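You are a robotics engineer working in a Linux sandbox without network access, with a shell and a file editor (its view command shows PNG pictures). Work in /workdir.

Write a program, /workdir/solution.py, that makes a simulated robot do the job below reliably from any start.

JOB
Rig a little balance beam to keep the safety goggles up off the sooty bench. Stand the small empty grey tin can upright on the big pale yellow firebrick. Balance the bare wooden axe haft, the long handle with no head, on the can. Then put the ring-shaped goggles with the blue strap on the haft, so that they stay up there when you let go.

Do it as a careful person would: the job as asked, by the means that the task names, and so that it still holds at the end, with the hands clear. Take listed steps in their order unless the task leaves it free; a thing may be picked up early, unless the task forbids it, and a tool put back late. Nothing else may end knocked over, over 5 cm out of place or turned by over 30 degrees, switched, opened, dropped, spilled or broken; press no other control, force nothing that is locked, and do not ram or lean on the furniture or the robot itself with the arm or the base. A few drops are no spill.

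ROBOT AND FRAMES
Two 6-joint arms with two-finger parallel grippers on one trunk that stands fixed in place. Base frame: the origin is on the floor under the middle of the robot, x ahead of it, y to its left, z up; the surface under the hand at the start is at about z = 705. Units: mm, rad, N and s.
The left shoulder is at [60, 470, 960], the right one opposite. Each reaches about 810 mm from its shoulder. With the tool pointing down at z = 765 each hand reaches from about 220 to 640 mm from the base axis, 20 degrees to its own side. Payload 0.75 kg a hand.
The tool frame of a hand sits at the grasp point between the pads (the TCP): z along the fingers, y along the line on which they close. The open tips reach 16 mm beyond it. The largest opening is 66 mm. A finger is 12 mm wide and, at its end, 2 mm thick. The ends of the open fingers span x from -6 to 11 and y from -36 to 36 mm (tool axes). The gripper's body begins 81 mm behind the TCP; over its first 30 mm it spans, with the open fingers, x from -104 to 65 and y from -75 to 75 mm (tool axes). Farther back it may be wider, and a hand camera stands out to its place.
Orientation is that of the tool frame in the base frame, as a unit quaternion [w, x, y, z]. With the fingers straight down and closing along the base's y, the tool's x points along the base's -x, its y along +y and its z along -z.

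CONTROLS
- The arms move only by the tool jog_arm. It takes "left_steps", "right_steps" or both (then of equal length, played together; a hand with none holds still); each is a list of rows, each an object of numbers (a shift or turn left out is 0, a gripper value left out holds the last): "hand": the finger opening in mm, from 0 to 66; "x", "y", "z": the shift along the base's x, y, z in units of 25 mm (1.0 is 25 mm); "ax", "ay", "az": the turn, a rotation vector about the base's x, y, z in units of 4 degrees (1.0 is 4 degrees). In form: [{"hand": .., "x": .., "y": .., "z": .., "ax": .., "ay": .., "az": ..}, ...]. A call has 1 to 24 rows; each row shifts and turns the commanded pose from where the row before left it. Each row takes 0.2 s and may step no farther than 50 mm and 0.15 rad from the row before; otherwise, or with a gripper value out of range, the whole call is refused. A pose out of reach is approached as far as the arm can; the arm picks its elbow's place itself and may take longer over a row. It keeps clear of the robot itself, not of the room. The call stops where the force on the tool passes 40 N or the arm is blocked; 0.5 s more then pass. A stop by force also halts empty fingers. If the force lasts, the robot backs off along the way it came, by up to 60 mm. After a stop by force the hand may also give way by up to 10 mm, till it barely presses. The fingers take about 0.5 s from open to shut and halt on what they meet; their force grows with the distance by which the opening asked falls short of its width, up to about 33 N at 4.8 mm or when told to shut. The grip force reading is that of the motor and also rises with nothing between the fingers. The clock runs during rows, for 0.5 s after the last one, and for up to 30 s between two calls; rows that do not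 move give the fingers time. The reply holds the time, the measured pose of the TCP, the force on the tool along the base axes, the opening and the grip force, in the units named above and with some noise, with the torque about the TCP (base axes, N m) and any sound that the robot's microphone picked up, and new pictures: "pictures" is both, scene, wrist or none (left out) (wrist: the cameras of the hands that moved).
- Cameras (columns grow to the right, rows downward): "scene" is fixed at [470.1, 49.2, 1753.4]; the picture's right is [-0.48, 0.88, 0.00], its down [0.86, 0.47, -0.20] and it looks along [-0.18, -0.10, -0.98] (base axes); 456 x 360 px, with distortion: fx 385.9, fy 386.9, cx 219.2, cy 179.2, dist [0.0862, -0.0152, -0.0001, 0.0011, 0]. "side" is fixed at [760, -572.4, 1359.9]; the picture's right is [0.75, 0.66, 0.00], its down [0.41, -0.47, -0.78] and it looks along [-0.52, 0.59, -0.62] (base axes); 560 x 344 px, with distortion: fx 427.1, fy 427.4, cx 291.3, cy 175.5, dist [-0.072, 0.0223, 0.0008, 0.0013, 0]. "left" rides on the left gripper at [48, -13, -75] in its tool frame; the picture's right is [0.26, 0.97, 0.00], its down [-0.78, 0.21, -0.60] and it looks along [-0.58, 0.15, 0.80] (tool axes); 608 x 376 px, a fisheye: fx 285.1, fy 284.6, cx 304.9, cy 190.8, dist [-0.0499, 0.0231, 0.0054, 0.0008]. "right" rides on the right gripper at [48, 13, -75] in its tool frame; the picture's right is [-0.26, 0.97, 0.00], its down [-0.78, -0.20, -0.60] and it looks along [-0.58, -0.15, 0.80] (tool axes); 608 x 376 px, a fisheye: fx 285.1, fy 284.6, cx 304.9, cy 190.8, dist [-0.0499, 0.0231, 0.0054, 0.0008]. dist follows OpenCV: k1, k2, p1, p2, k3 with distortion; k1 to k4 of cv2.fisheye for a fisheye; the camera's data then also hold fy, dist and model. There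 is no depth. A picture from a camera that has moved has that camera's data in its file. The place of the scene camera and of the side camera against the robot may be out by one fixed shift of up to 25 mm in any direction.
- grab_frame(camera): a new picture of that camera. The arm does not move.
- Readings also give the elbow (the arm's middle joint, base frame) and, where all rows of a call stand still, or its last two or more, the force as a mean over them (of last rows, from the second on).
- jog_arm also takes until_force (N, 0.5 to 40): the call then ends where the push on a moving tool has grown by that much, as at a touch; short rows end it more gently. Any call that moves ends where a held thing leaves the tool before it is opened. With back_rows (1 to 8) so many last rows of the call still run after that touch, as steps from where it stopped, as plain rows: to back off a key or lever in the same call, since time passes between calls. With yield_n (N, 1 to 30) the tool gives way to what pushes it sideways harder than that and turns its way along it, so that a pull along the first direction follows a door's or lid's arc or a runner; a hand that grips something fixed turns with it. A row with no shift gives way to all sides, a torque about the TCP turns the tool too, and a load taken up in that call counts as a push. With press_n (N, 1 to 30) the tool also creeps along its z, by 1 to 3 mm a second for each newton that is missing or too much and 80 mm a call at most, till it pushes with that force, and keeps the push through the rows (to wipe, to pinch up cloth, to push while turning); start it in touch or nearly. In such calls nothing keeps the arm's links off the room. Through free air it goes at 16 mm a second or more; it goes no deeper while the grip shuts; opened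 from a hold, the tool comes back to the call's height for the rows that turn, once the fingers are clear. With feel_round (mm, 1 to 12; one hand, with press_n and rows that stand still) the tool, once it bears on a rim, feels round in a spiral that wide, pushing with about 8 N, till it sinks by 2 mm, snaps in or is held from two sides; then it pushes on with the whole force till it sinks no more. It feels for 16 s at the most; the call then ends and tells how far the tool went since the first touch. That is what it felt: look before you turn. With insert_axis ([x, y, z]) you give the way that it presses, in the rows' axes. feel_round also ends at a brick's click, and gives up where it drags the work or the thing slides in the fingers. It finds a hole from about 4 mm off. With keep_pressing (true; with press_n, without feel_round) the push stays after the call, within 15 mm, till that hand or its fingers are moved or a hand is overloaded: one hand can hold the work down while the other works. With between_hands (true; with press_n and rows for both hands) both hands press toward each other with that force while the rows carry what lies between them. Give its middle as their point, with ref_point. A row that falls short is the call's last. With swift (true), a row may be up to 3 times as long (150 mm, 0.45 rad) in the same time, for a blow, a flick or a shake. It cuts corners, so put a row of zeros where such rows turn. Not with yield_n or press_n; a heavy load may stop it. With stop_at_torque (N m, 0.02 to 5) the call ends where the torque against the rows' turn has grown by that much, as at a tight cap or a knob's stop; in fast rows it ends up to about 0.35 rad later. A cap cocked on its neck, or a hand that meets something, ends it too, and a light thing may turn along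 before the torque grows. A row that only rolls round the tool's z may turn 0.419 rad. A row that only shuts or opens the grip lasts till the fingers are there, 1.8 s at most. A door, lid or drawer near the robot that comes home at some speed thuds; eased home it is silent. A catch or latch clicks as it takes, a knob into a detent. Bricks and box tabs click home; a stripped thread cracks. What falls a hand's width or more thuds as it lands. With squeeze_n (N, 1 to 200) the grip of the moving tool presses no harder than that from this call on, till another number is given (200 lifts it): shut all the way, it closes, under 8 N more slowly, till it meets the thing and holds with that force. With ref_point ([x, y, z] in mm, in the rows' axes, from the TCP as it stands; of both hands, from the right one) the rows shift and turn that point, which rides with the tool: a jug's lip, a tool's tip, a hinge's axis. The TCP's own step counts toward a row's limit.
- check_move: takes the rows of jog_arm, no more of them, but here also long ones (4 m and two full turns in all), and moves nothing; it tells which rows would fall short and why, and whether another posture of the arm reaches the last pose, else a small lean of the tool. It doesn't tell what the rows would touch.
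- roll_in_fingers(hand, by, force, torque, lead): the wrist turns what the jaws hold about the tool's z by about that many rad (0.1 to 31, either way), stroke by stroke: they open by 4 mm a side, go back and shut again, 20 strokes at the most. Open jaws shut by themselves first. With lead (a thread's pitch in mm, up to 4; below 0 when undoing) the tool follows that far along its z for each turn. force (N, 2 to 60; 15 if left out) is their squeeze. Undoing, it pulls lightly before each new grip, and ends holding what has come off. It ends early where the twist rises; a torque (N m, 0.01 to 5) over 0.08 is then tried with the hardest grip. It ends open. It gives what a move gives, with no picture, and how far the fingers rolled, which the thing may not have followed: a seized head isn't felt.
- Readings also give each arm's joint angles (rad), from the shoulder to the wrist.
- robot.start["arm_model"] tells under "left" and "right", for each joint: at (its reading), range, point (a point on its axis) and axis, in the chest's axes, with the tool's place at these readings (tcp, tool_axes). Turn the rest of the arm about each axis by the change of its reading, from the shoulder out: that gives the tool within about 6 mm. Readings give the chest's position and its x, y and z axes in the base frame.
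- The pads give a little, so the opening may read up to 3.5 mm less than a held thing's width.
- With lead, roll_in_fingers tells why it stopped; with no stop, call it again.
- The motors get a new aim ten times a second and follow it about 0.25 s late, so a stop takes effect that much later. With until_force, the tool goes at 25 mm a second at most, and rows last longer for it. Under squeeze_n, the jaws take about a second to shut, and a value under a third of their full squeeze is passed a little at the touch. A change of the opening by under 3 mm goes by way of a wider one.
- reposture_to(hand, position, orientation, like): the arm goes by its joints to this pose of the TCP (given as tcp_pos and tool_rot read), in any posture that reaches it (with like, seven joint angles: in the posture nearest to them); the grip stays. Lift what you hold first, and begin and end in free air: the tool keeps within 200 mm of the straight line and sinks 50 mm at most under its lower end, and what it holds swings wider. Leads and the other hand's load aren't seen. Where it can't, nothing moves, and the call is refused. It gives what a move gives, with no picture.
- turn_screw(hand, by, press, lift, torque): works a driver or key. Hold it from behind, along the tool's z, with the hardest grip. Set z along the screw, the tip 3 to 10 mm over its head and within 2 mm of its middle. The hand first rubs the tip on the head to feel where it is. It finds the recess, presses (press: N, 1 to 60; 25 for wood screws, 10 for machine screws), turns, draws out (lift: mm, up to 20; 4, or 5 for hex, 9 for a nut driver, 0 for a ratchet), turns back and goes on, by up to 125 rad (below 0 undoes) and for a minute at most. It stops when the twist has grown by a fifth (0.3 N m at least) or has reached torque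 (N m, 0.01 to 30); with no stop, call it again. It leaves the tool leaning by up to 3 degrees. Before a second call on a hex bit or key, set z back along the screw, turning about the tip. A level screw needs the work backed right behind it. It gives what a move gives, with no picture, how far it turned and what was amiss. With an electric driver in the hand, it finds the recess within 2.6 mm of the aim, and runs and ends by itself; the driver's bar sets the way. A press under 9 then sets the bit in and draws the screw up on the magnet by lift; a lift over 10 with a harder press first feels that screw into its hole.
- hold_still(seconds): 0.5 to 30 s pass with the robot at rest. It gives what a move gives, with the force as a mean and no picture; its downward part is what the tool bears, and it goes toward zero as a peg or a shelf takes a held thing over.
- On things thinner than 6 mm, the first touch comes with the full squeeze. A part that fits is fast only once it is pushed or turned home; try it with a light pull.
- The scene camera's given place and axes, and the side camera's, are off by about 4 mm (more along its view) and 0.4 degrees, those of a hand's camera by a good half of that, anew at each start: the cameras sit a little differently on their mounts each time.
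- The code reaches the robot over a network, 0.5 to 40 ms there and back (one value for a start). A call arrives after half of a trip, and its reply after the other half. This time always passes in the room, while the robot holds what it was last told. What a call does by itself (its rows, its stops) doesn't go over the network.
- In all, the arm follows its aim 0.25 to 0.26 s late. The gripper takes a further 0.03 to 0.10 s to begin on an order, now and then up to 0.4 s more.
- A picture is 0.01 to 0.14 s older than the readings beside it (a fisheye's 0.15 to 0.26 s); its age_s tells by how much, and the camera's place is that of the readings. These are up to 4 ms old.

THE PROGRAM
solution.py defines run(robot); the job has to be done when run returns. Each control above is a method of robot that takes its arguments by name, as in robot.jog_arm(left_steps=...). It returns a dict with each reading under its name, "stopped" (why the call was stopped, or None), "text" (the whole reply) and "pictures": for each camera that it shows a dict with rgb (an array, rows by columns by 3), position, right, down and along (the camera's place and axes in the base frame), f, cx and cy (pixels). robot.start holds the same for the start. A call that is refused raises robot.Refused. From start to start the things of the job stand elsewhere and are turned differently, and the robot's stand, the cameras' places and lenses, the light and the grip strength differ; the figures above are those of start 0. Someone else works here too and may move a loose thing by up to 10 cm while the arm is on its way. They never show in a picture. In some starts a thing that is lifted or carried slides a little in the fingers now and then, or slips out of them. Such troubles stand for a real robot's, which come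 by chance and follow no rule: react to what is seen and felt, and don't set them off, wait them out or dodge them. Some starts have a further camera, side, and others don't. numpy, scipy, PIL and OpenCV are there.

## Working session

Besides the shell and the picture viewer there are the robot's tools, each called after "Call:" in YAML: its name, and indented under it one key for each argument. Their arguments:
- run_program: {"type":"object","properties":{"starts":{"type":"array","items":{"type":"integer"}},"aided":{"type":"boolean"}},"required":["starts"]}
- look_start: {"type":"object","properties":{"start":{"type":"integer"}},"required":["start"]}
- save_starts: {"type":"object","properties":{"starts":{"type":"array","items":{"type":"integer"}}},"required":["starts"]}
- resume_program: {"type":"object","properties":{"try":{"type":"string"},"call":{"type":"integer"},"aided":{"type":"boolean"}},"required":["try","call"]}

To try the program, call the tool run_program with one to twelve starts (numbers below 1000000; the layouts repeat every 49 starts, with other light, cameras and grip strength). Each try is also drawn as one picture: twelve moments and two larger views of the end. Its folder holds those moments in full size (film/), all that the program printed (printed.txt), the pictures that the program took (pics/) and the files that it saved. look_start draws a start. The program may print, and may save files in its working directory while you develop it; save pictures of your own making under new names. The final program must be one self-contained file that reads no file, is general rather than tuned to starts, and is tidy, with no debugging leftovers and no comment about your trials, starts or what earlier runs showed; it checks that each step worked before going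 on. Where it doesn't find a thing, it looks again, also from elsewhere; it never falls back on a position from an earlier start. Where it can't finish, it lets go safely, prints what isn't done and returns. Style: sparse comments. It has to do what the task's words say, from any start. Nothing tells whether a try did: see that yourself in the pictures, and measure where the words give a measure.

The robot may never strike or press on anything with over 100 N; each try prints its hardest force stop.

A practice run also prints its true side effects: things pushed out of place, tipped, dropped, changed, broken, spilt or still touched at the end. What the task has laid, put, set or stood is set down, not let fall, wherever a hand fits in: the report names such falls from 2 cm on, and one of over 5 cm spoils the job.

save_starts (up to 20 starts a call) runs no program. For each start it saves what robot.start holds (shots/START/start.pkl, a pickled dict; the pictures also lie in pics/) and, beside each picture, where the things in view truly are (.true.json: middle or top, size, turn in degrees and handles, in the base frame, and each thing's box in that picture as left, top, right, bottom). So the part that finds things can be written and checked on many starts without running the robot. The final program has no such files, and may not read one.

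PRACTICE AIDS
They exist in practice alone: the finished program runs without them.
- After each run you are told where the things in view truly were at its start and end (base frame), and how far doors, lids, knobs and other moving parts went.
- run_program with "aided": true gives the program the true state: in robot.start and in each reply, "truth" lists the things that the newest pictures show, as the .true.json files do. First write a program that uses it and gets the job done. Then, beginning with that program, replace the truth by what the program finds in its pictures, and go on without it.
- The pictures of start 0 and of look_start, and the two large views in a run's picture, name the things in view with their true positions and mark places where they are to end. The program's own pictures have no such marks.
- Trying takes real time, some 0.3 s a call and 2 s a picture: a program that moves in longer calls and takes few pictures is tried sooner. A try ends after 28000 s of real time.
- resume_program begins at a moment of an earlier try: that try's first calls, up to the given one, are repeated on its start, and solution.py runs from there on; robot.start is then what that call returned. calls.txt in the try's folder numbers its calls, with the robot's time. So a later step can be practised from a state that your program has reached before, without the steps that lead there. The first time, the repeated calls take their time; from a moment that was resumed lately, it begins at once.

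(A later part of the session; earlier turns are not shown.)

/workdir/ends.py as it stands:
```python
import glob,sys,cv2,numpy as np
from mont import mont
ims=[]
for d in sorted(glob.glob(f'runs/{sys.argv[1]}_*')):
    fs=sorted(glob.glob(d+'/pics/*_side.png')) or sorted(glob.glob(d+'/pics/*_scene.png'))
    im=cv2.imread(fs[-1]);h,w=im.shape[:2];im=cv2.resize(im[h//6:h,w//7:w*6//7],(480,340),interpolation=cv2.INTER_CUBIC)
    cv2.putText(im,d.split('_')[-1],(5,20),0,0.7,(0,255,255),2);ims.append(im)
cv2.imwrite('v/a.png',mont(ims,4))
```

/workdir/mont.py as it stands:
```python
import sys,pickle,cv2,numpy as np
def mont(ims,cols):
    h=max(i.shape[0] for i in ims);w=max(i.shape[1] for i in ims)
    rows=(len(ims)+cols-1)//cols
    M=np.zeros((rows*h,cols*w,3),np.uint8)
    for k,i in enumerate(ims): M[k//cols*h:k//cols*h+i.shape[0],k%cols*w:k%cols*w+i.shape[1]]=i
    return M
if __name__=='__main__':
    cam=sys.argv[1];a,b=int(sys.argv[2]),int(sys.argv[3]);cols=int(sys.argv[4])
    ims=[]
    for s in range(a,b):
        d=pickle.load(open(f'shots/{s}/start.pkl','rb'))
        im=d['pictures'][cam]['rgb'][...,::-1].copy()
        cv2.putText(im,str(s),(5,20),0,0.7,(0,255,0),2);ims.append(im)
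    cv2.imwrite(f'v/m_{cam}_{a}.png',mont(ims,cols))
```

View /workdir/v/a.png

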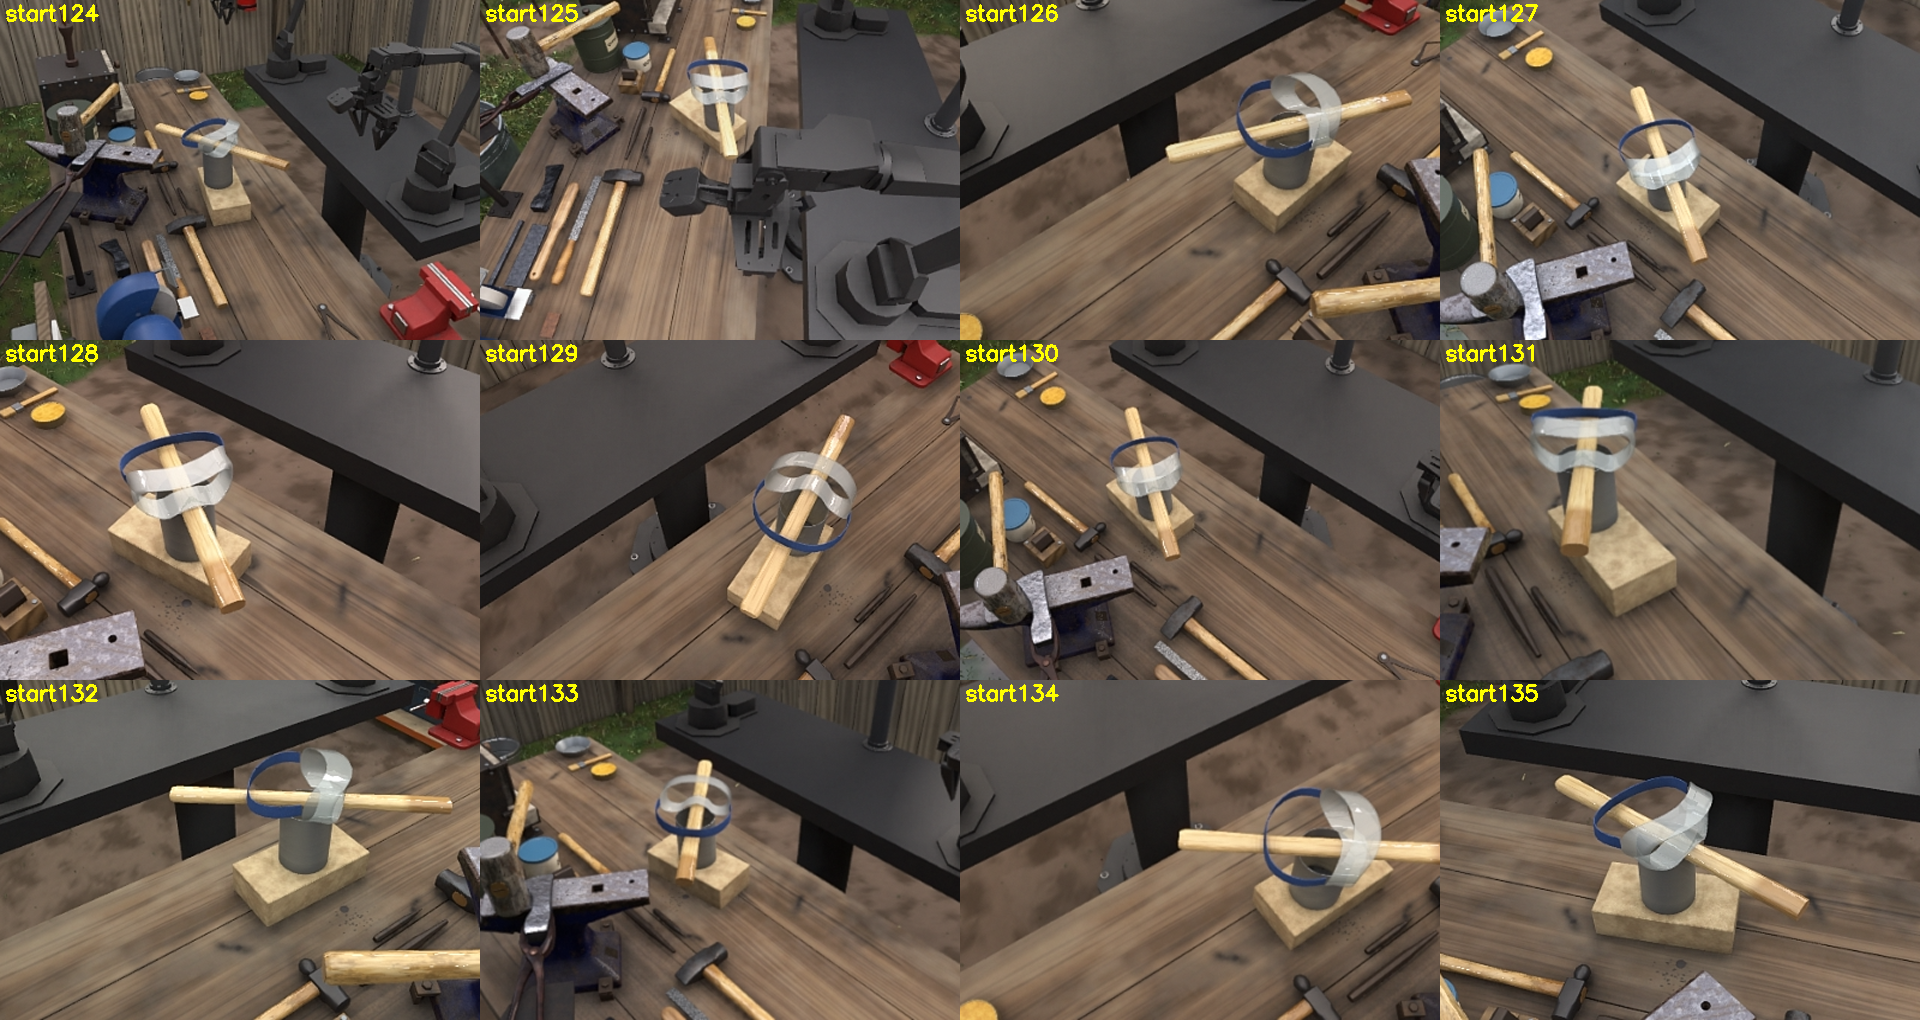

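Call:
run_program:
  starts: [136,137,138,139,140,141,142,143,144,145,146,147]

```text
start 136: the program ran to its end; ended at 225 s after 177 calls; force stops 0; side effects: none; picture: runs/041_start136/film.png
truly, at the start (base frame, mm): tin water can middle [561.0, -316.0, 765.0], turned -13.0 degrees; yellow firebrick middle [513.0, 15.0, 737.0], turned 93.0 degrees; hickory axe haft middle [421.0, -230.0, 716.0], turned -90.0 degrees; safety goggles middle [506.0, 279.0, 742.0], turned 126.0 degrees
truly, at the end (base frame, mm): tin water can middle [513.0, -11.0, 829.0], turned 19.0 degrees; yellow firebrick middle [513.0, 15.0, 737.0], turned 93.0 degrees; hickory axe haft middle [509.0, -11.0, 899.0], turned -120.0 degrees; safety goggles middle [499.0, -27.0, 937.0], turned 151.0 degrees; beeswax tin middle [430.0, -620.0, 716.0], turned -90.0 degrees; vice jaw middle [252.0, 740.0, 775.0], slid to 0.0 (shut 0.0, open 80.0)
truly, parts that move: vice jaw slides from 0 (shut) to 80 (open) mm: 0 at the start, 0 to 0 on the way, 0 at the end; vice screw bar turns from 0 (shut) to 200 (open) degrees: 0 at the start, 0 to 0 on the way, 0 at the end; forge door turns from 0 (shut) to 100 (open) degrees: 0 at the start, 0 to 0 on the way, 0 at the end; calliper leg turns from 0 (shut) to 60 (open) degrees: 0 at the start, 0 to 0 on the way, 0 at the end

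start 137: the program ran to its end; ended at 237 s after 179 calls; force stops 0; side effects: none; picture: runs/041_start137/film.png
truly, at the start (base frame, mm): tin water can middle [432.0, -169.0, 765.0], turned 14.0 degrees; yellow firebrick middle [467.0, 73.0, 737.0], turned 88.0 degrees; hickory axe haft middle [353.0, 226.0, 716.0], turned 87.0 degrees; safety goggles middle [490.0, 330.0, 742.0], turned 2.0 degrees; cross-pein hammer middle [665.0, 390.0, 721.0], turned -90.0 degrees; ball-pein hammer middle [650.0, -217.0, 717.0], turned 90.0 degrees
truly, at the end (base frame, mm): tin water can middle [467.0, 75.0, 829.0], turned 77.0 degrees; yellow firebrick middle [467.0, 73.0, 737.0], turned 88.0 degrees; hickory axe haft middle [469.0, 73.0, 899.0], turned 135.0 degrees; safety goggles middle [480.0, 65.0, 937.0], turned -134.0 degrees; beeswax tin middle [380.0, -570.0, 716.0], turned -90.0 degrees; wax brush middle [372.0, -666.0, 711.0], turned -5.0 degrees
truly, parts that move: vice jaw slides from 0 (shut) to 80 (open) mm: 0 at the start, 0 to 0 on the way, 0 at the end; calliper leg turns from 0 (shut) to 60 (open) degrees: 0 at the start, 0 to 0 on the way, 0 at the end

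start 138: the program ran to its end; ended at 365 s after 282 calls; force stops 0; side effects: none; picture: runs/041_start138/film.png
truly, at the start (base frame, mm): tin water can middle [567.0, -293.0, 765.0], turned 171.0 degrees; yellow firebrick middle [550.0, 0.0, 737.0], turned -90.0 degrees; hickory axe haft middle [422.0, -199.0, 716.0], turned -100.0 degrees; safety goggles middle [473.0, 368.0, 742.0], turned -20.0 degrees; centre punch middle [685.0, 50.0, 711.0], turned 0.0 degrees
truly, at the end (base frame, mm): tin water can middle [550.0, -27.0, 829.0], turned -98.0 degrees; yellow firebrick middle [550.0, 0.0, 737.0], turned -90.0 degrees; hickory axe haft middle [549.0, -28.0, 899.0], turned -123.0 degrees; safety goggles middle [544.0, -42.0, 937.0], turned 150.0 degrees; vice jaw middle [252.0, 740.0, 775.0], slid to 0.0 (shut 0.0, open 80.0); beeswax tin middle [430.0, -620.0, 716.0], turned -90.0 degrees; vice screw bar middle [177.0, 740.0, 751.0], turned to 0.0 degrees (shut 0.0, open 200.0)
truly, parts that move: vice jaw slides from 0 (shut) to 80 (open) mm: 0 at the start, 0 to 0 on the way, 0 at the end; vice screw bar turns from 0 (shut) to 200 (open) degrees: 0 at the start, 0 to 0 on the way, 0 at the end; forge door turns from 0 (shut) to 100 (open) degrees: 0 at the start, 0 to 0 on the way, 0 at the end; calliper leg turns from 0 (shut) to 60 (open) degrees: 0 at the start, 0 to 0 on the way, 0 at the end

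start 139: the program ran to its end; ended at 343 s after 270 calls; force stops 1, the hardest at 40 N; side effects: none; picture: runs/041_start139/film.png
truly, at the start (base frame, mm): tin water can middle [499.0, -239.0, 765.0], turned 92.0 degrees; yellow firebrick middle [566.0, -54.0, 737.0], turned 83.0 degrees; hickory axe haft middle [355.0, -233.0, 716.0], turned -93.0 degrees; safety goggles middle [482.0, 288.0, 742.0], turned 146.0 degrees; centre punch middle [685.0, 50.0, 711.0], turned 0.0 degrees
truly, at the end (base frame, mm): tin water can middle [551.0, -58.0, 829.0], turned -179.0 degrees; yellow firebrick middle [566.0, -54.0, 737.0], turned 83.0 degrees; hickory axe haft middle [548.0, -58.0, 899.0], turned -120.0 degrees; safety goggles middle [541.0, -75.0, 937.0], turned 152.0 degrees; vice jaw middle [252.0, 740.0, 775.0], slid to 0.0 (shut 0.0, open 80.0); beeswax tin middle [430.0, -620.0, 716.0], turned -90.0 degrees
truly, parts that move: vice jaw slides from 0 (shut) to 80 (open) mm: 0 at the start, 0 to 0 on the way, 0 at the end; vice screw bar turns from 0 (shut) to 200 (open) degrees: 0 at the start, 0 to 0 on the way, 0 at the end; calliper leg turns from 0 (shut) to 60 (open) degrees: 0 at the start, 0 to 0 on the way, 0 at the end

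start 140: the program ran to its end; ended at 247 s after 173 calls; force stops 0; side effects: none; picture: runs/041_start140/film.png
truly, at the start (base frame, mm): tin water can middle [519.0, -282.0, 765.0], turned -80.0 degrees; yellow firebrick middle [475.0, -24.0, 737.0], turned -48.0 degrees; hickory axe haft middle [325.0, 165.0, 716.0], turned 90.0 degrees; safety goggles middle [468.0, 273.0, 742.0], turned -10.0 degrees; cross-pein hammer middle [665.0, 290.0, 721.0], turned -90.0 degrees; centre punch middle [635.0, 0.0, 711.0], turned 0.0 degrees
truly, at the end (base frame, mm): tin water can middle [438.0, 19.0, 829.0], turned -27.0 degrees; yellow firebrick middle [475.0, -24.0, 737.0], turned -48.0 degrees; hickory axe haft middle [438.0, 19.0, 899.0], turned -45.0 degrees; safety goggles middle [451.0, 10.0, 937.0], turned -134.0 degrees; vice jaw middle [202.0, 690.0, 775.0], slid to 0.0 (shut 0.0, open 80.0); outside callipers middle [428.0, 618.0, 709.0], turned 90.0 degrees; beeswax tin middle [380.0, -670.0, 716.0], turned -90.0 degrees; calliper leg middle [450.0, 586.0, 707.0], turned to 0.0 degrees (shut 0.0, open 60.0); vice screw bar middle [127.0, 690.0, 751.0], turned to 0.0 degrees (shut 0.0, open 200.0)
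truly, parts that move: vice jaw slides from 0 (shut) to 80 (open) mm: 0 at the start, 0 to 0 on the way, 0 at the end; calliper leg turns from 0 (shut) to 60 (open) degrees: 0 at the start, 0 to 0 on the way, 0 at the end; vice screw bar turns from 0 (shut) to 200 (open) degrees: 0 at the start, 0 to 0 on the way, 0 at the end; forge door turns from 0 (shut) to 100 (open) degrees: 0 at the start, 0 to 0 on the way, 0 at the end

start 141: the program ran to its end; ended at 264 s after 217 calls; force stops 0; side effects: none; picture: runs/041_start141/film.png
truly, at the start (base frame, mm): tin water can middle [493.0, -215.0, 765.0], turned 55.0 degrees; yellow firebrick middle [505.0, 41.0, 737.0], turned 102.0 degrees; hickory axe haft middle [318.0, -112.0, 716.0], turned -91.0 degrees; safety goggles middle [387.0, 310.0, 742.0], turned -149.0 degrees; ball-pein hammer middle [650.0, -267.0, 717.0], turned 90.0 degrees
truly, at the end (base frame, mm): tin water can middle [508.0, 45.0, 829.0], turned 86.0 degrees; yellow firebrick middle [505.0, 41.0, 737.0], turned 102.0 degrees; hickory axe haft middle [510.0, 45.0, 899.0], turned -75.0 degrees; safety goggles middle [515.0, 30.0, 937.0], turned -165.0 degrees; beeswax tin middle [380.0, -620.0, 716.0], turned -90.0 degrees; vice jaw middle [202.0, 740.0, 775.0], slid to 0.0 (shut 0.0, open 80.0); outside callipers middle [428.0, 668.0, 709.0], turned 90.0 degrees; calliper leg middle [450.0, 636.0, 707.0], turned to 0.0 degrees (shut 0.0, open 60.0)
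truly, parts that move: vice jaw slides from 0 (shut) to 80 (open) mm: 0 at the start, 0 to 0 on the way, 0 at the end; calliper leg turns from 0 (shut) to 60 (open) degrees: 0 at the start, 0 to 0 on the way, 0 at the end; forge door turns from 0 (shut) to 100 (open) degrees: 0 at the start, 0 to 0 on the way, 0 at the end; vice screw bar turns from 0 (shut) to 200 (open) degrees: 0 at the start, 0 to 0 on the way, 0 at the end
Trouble: can not at the expected place

start 142: the program ran to its end; ended at 225 s after 174 calls; force stops 0; side effects: none; picture: runs/041_start142/film.png
truly, at the start (base frame, mm): tin water can middle [499.0, -292.0, 765.0], turned 92.0 degrees; yellow firebrick middle [475.0, 1.0, 737.0], turned -87.0 degrees; hickory axe haft middle [324.0, -277.0, 716.0], turned -97.0 degrees; safety goggles middle [398.0, 280.0, 742.0], turned 71.0 degrees; centre punch middle [635.0, 50.0, 711.0], turned 0.0 degrees; cross-pein hammer middle [665.0, 340.0, 721.0], turned -90.0 degrees
truly, at the end (base frame, mm): tin water can middle [477.0, 3.0, 829.0], turned -179.0 degrees; yellow firebrick middle [475.0, 1.0, 737.0], turned -87.0 degrees; hickory axe haft middle [477.0, 3.0, 899.0], turned -120.0 degrees; safety goggles middle [468.0, -16.0, 937.0], turned 151.0 degrees; beeswax tin middle [380.0, -620.0, 716.0], turned -90.0 degrees; vice jaw middle [202.0, 740.0, 775.0], slid to 0.0 (shut 0.0, open 80.0); outside callipers middle [428.0, 668.0, 709.0], turned 90.0 degrees; calliper leg middle [450.0, 636.0, 707.0], turned to 0.0 degrees (shut 0.0, open 60.0); wax brush middle [372.0, -716.0, 711.0], turned -5.0 degrees
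truly, parts that move: vice jaw slides from 0 (shut) to 80 (open) mm: 0 at the start, 0 to 0 on the way, 0 at the end; calliper leg turns from 0 (shut) to 60 (open) degrees: 0 at the start, 0 to 0 on the way, 0 at the end; forge door turns from 0 (shut) to 100 (open) degrees: 0 at the start, 0 to 0 on the way, 0 at the end

start 143: the program ran to its end; ended at 294 s after 233 calls; force stops 0; side effects: none; picture: runs/041_start143/film.png
truly, at the start (base frame, mm): tin water can middle [501.0, -188.0, 765.0], turned -108.0 degrees; yellow firebrick middle [500.0, 0.0, 737.0], turned -90.0 degrees; hickory axe haft middle [369.0, -242.0, 716.0], turned -100.0 degrees; safety goggles middle [486.0, 300.0, 742.0], turned -179.0 degrees; centre punch middle [635.0, 50.0, 711.0], turned 0.0 degrees; cross-pein hammer middle [665.0, 340.0, 721.0], turned -90.0 degrees
truly, at the end (base frame, mm): tin water can middle [502.0, -26.0, 829.0], turned -78.0 degrees; yellow firebrick middle [500.0, 0.0, 737.0], turned -90.0 degrees; hickory axe haft middle [501.0, -27.0, 899.0], turned -121.0 degrees; safety goggles middle [495.0, -40.0, 937.0], turned 151.0 degrees; beeswax tin middle [380.0, -620.0, 716.0], turned -90.0 degrees; vice jaw middle [202.0, 740.0, 775.0], slid to 0.0 (shut 0.0, open 80.0); outside callipers middle [428.0, 668.0, 709.0], turned 90.0 degrees; calliper leg middle [450.0, 636.0, 707.0], turned to 0.0 degrees (shut 0.0, open 60.0); wax brush middle [372.0, -716.0, 711.0], turned -5.0 degrees
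truly, parts that move: vice jaw slides from 0 (shut) to 80 (open) mm: 0 at the start, 0 to 0 on the way, 0 at the end; calliper leg turns from 0 (shut) to 60 (open) degrees: 0 at the start, 0 to 0 on the way, 0 at the end

start 144: the program ran to its end; ended at 312 s after 245 calls; force stops 0; side effects: none; picture: runs/041_start144/film.png
truly, at the start (base frame, mm): tin water can middle [491.0, -258.0, 765.0], turned 87.0 degrees; yellow firebrick middle [500.0, 50.0, 737.0], turned -90.0 degrees; hickory axe haft middle [368.0, -201.0, 716.0], turned -87.0 degrees; safety goggles middle [475.0, 310.0, 742.0], turned -76.0 degrees
truly, at the end (base frame, mm): tin water can middle [502.0, 22.0, 829.0], turned 33.0 degrees; yellow firebrick middle [500.0, 50.0, 737.0], turned -90.0 degrees; hickory axe haft middle [500.0, 22.0, 899.0], turned -121.0 degrees; safety goggles middle [491.0, 4.0, 937.0], turned 151.0 degrees; beeswax tin middle [380.0, -570.0, 716.0], turned -90.0 degrees; wax brush middle [372.0, -666.0, 711.0], turned -5.0 degrees
truly, parts that move: vice jaw slides from 0 (shut) to 80 (open) mm: 0 at the start, 0 to 0 on the way, 0 at the end; forge door turns from 0 (shut) to 100 (open) degrees: 0 at the start, 0 to 0 on the way, 0 at the end; calliper leg turns from 0 (shut) to 60 (open) degrees: 0 at the start, 0 to 0 on the way, 0 at the end

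start 145: the program ran to its end; ended at 497 s after 340 calls; force stops 0; side effects: none; picture: runs/041_start145/film.png
truly, at the start (base frame, mm): tin water can middle [538.0, -340.0, 765.0], turned 80.0 degrees; yellow firebrick middle [539.0, 16.0, 737.0], turned 74.0 degrees; hickory axe haft middle [396.0, 242.0, 716.0], turned 87.0 degrees; safety goggles middle [540.0, 260.0, 742.0], turned 1.0 degrees; centre punch middle [685.0, 50.0, 711.0], turned 0.0 degrees; cross-pein hammer middle [715.0, 340.0, 721.0], turned -90.0 degrees; round hot punch middle [730.0, 15.0, 714.0], turned 0.0 degrees
truly, at the end (base frame, mm): tin water can middle [540.0, 17.0, 829.0], turned 157.0 degrees; yellow firebrick middle [539.0, 16.0, 737.0], turned 74.0 degrees; hickory axe haft middle [540.0, 15.0, 899.0], turned -129.0 degrees; safety goggles middle [550.0, 31.0, 937.0], turned -38.0 degrees; vice jaw middle [252.0, 740.0, 775.0], slid to 0.0 (shut 0.0, open 80.0); beeswax tin middle [430.0, -620.0, 716.0], turned -90.0 degrees; vice screw bar middle [177.0, 740.0, 751.0], turned to 0.0 degrees (shut 0.0, open 200.0)
truly, parts that move: vice jaw slides from 0 (shut) to 80 (open) mm: 0 at the start, 0 to 0 on the way, 0 at the end; vice screw bar turns from 0 (shut) to 200 (open) degrees: 0 at the start, 0 to 0 on the way, 0 at the end; forge door turns from 0 (shut) to 100 (open) degrees: 0 at the start, 0 to 0 on the way, 0 at the end; calliper leg turns from 0 (shut) to 60 (open) degrees: 0 at the start, 0 to 0 on the way, 0 at the end

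start 146: the program ran to its end; ended at 254 s after 180 calls; force stops 0; side effects: none; picture: runs/041_start146/film.png
truly, at the start (base frame, mm): tin water can middle [504.0, -319.0, 765.0], turned 39.0 degrees; yellow firebrick middle [499.0, 16.0, 737.0], turned -87.0 degrees; hickory axe haft middle [321.0, 384.0, 716.0], turned 100.0 degrees; safety goggles middle [504.0, 266.0, 742.0], turned -86.0 degrees; ball-pein hammer middle [650.0, -217.0, 717.0], turned 90.0 degrees; centre punch middle [635.0, 100.0, 711.0], turned 0.0 degrees
truly, at the end (base frame, mm): tin water can middle [497.0, 46.0, 829.0], turned 7.0 degrees; yellow firebrick middle [499.0, 16.0, 737.0], turned -87.0 degrees; hickory axe haft middle [497.0, 46.0, 899.0], turned -44.0 degrees; safety goggles middle [508.0, 36.0, 937.0], turned -135.0 degrees; beeswax tin middle [380.0, -570.0, 716.0], turned -90.0 degrees; wax brush middle [372.0, -666.0, 711.0], turned -5.0 degrees
truly, parts that move: vice jaw slides from 0 (shut) to 80 (open) mm: 0 at the start, 0 to 0 on the way, 0 at the end; forge door turns from 0 (shut) to 100 (open) degrees: 0 at the start, 0 to 0 on the way, 0 at the end; forge gas knob turns from 0 (shut) to 90 (open) degrees: 0 at the start, 0 to 0 on the way, 0 at the end; calliper leg turns from 0 (shut) to 60 (open) degrees: 0 at the start, 0 to 0 on the way, 0 at the end; vice screw bar turns from 0 (shut) to 200 (open) degrees: 0 at the start, 0 to 0 on the way, 0 at the end

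start 147: the program ran to its end; ended at 370 s after 255 calls; force stops 0; side effects: none; picture: runs/041_start147/film.png
truly, at the start (base frame, mm): tin water can middle [393.0, -308.0, 765.0], turned -74.0 degrees; yellow firebrick middle [486.0, -65.0, 737.0], turned -76.0 degrees; hickory axe haft middle [347.0, 172.0, 716.0], turned 95.0 degrees; safety goggles middle [506.0, 234.0, 742.0], turned -88.0 degrees; centre punch middle [635.0, 0.0, 711.0], turned 0.0 degrees; cross-pein hammer middle [665.0, 290.0, 721.0], turned -90.0 degrees; round hot punch middle [680.0, -35.0, 714.0], turned 0.0 degrees
truly, at the end (base frame, mm): tin water can middle [471.0, -11.0, 829.0], turned 19.0 degrees; yellow firebrick middle [486.0, -65.0, 737.0], turned -76.0 degrees; hickory axe haft middle [471.0, -10.0, 899.0], turned 98.0 degrees; safety goggles middle [472.0, -28.0, 937.0], turned -172.0 degrees; vice jaw middle [202.0, 690.0, 775.0], slid to 0.0 (shut 0.0, open 80.0); outside callipers middle [428.0, 618.0, 709.0], turned 90.0 degrees; beeswax tin middle [380.0, -670.0, 716.0], turned -90.0 degrees; calliper leg middle [450.0, 586.0, 707.0], turned to 0.0 degrees (shut 0.0, open 60.0); vice screw bar middle [127.0, 690.0, 751.0], turned to 0.0 degrees (shut 0.0, open 200.0)
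truly, parts that move: vice jaw slides from 0 (shut) to 80 (open) mm: 0 at the start, 0 to 0 on the way, 0 at the end; calliper leg turns from 0 (shut) to 60 (open) degrees: 0 at the start, 0 to 0 on the way, 0 at the end; vice screw bar turns from 0 (shut) to 200 (open) degrees: 0 at the start, 0 to 0 on the way, 0 at the end; bench grinder switch turns from -7 (shut) to 7 (open) degrees: -7 at the start, -7 to -7 on the way, -7 at the end; bench grinder wheels turns from 0 (shut) to 180 (open) degrees: 0 at the start, 0 to 0 on the way, 0 at the end
Trouble: goggles moved
```

```bash
cd /workdir; python ends.py 041; cmp solution.py safe_040.py && echo same; cat runs/04[01]_*/printed.txt | sort | uniq -c; ls runs/041_start139; grep -n -i "stop\|force" runs/041_start139/calls.txt | head
```

```text
same
      3 Trouble: can moved
      1 Trouble: can not at the expected place
      3 Trouble: goggles moved
      1 Trouble: goggles not at the expected place
      1 Trouble: haft slipped out of the fingers
calls.txt
film
film.png
pics
printed.txt
solution.py
```

View /workdir/v/a.png

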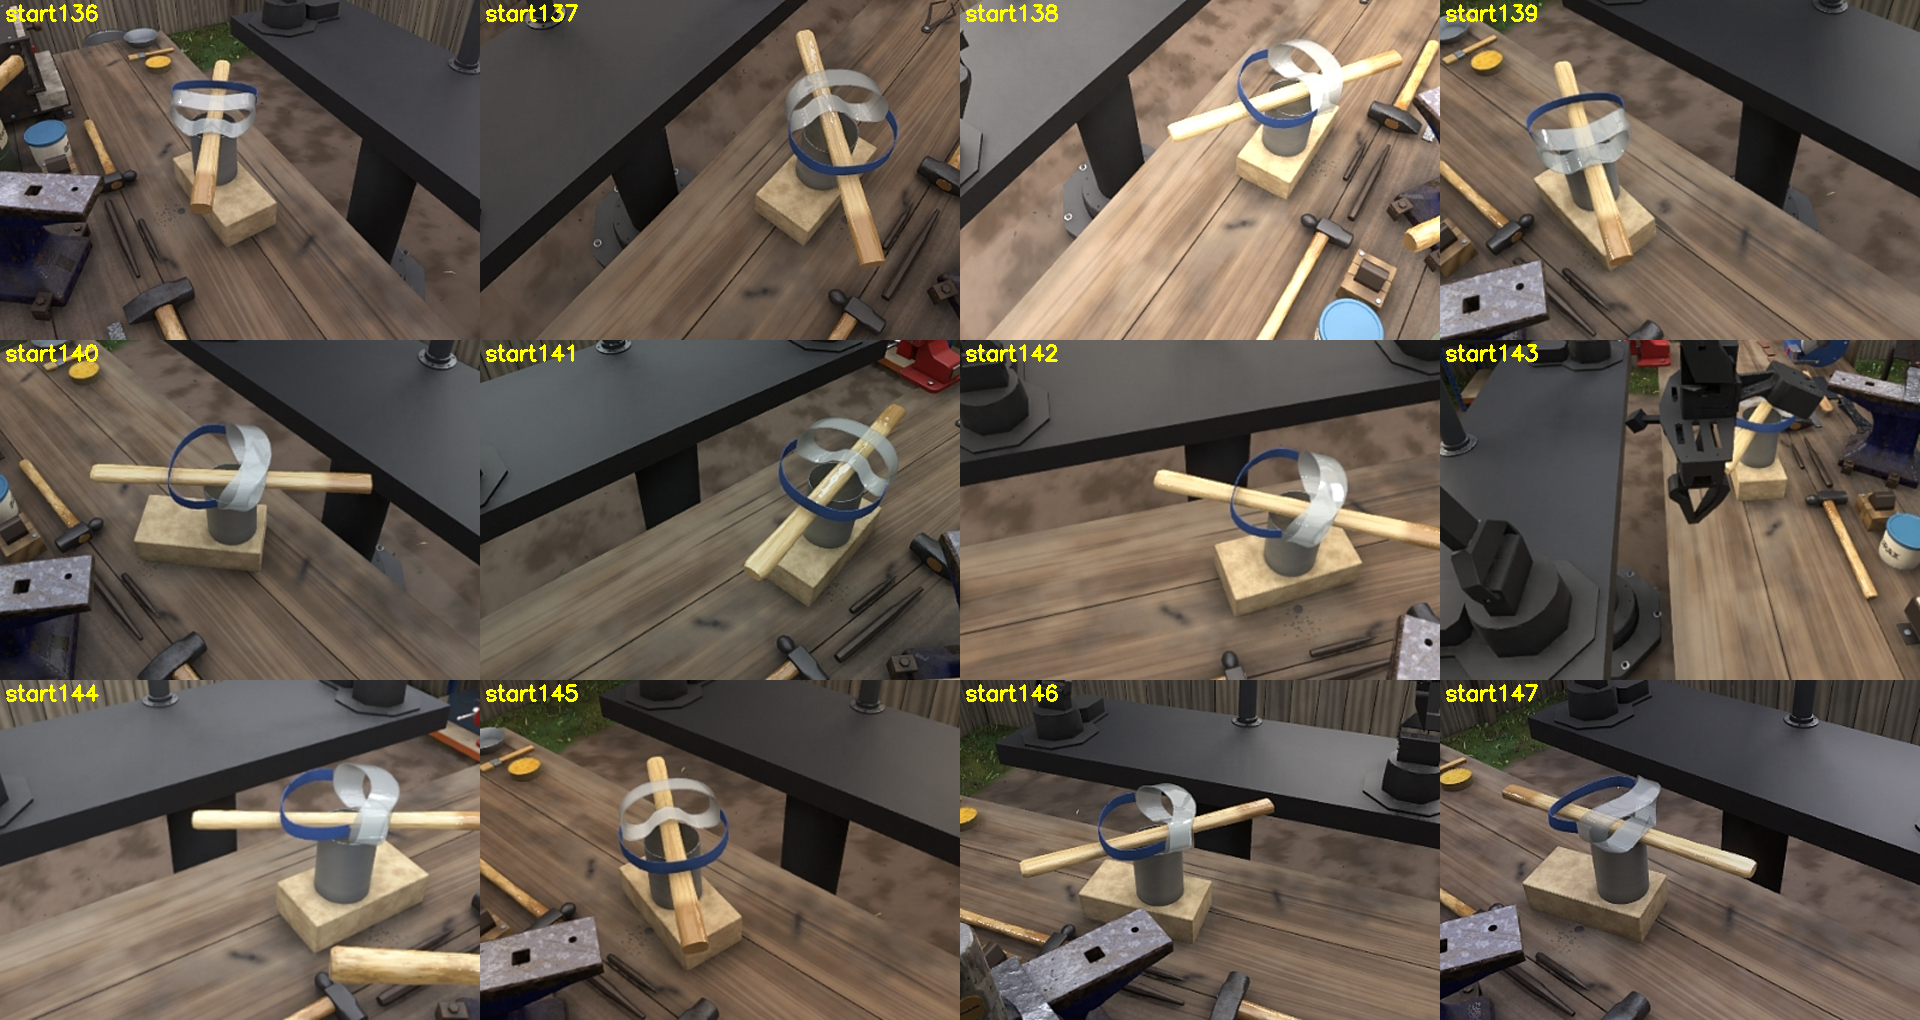

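View /workdir/runs/041_start139/film.png

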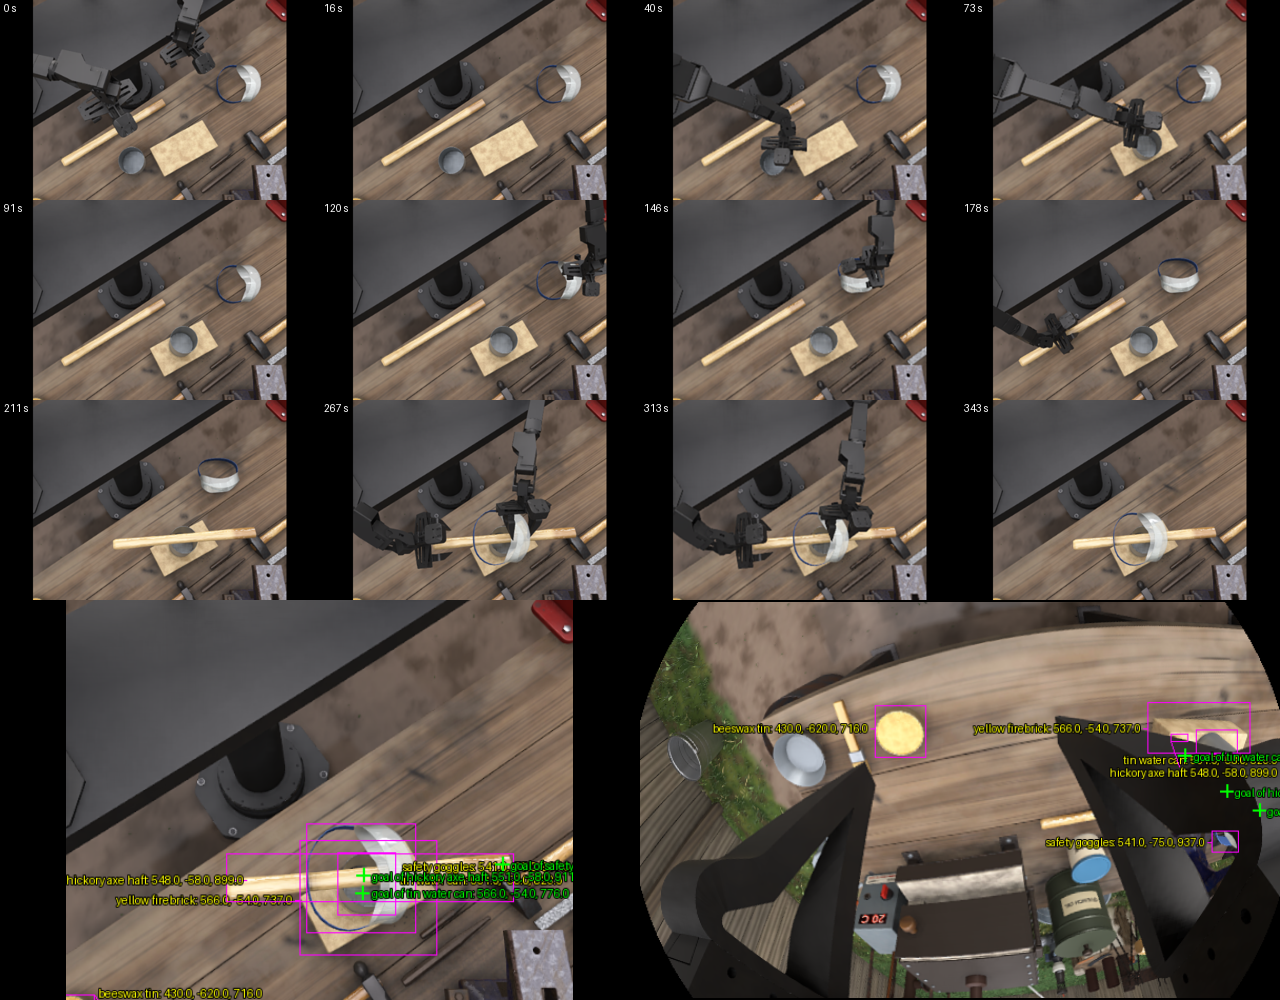

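```bash
cd /workdir; python - <<'EOF'
import glob,cv2,numpy as np
a=cv2.imread(sorted(glob.glob('runs/041_start143/pics/*_scene.png'))[-1])
cv2.imwrite('v/b.png',cv2.resize(a,None,fx=2,fy=2,interpolation=cv2.INTER_CUBIC))
EOF
grep -n "^import\|^from" solution.py; grep -n "#" solution.py | cut -c1-150
```

```text
6:import collections
7:import contextlib
8:import functools
9:import itertools
10:import math
12:import cv2
13:import numpy as np
14:from scipy.interpolate import CubicSpline
15:from scipy.spatial import cKDTree
16:from scipy.spatial.transform import Rotation
37:# ---------------------------------------------------------------- geometry
122:# ---------------------------------------------------------------- shapes
228:# The brick's shaded sides look like the bench, so only its top is traced.
255:# ---------------------------------------------------------------- pictures
279:        # A can in the fingers mirrors the warm colours below it.
387:# ---------------------------------------------------------------- arms
412:        # Friction alone reads as a smaller push from below than this.
469:# ---------------------------------------------------------------- what is known
492:            # The joint errors turn the hand by degrees but shift its tip by millimetres only.
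508:            # Its roll hardly shows in a picture, and neither the bench nor the pads let it roll.
604:                # From low down, a lit side can be taken for the top.
615:            # Near the camera, errors of the shapes count for more than those of the picture.
734:# ---------------------------------------------------------------- moving and looking
736:# Rounded boxes round each obstacle: middle y, half length, half width, corner radius, height.
889:                    # A load may slide down in the fingers, so give it more room where there is some.
946:# ---------------------------------------------------------------- planning
951:# The goggles sit with the nose notch astride the haft, over the can's rim, which catches them should they roll.
952:# They are lowered strap up, so that the strap does not push the haft aside.
956:# How things may come to rest, in degrees about their x axis; the goggles also on their lenses or upside down.
958:# Where things may be laid down on the way: x, y and yaw in degrees.
1165:# ---------------------------------------------------------------- the job
```

View /workdir/v/b.png

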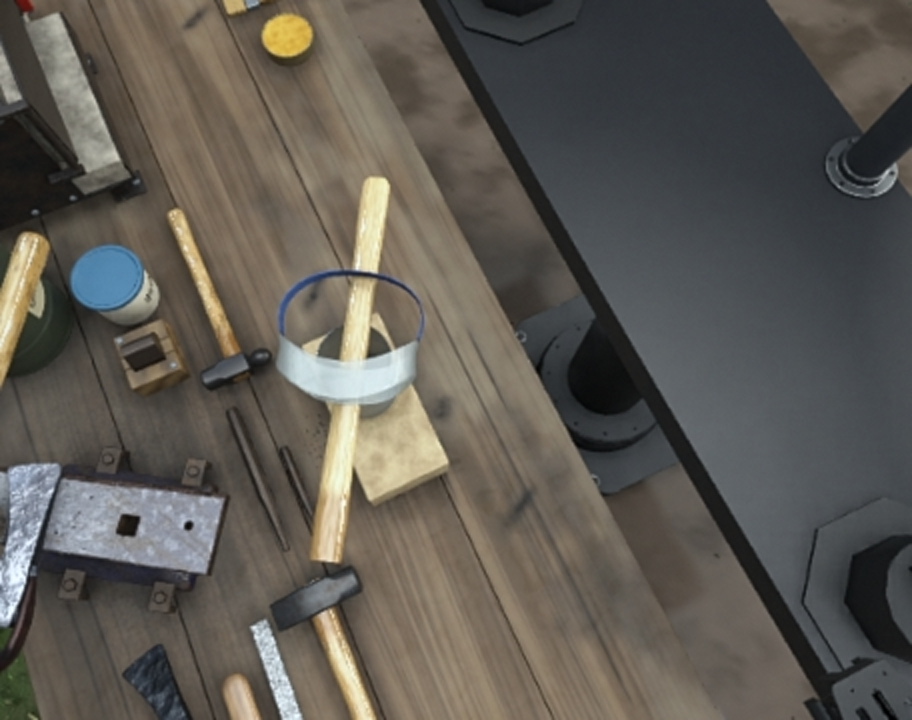

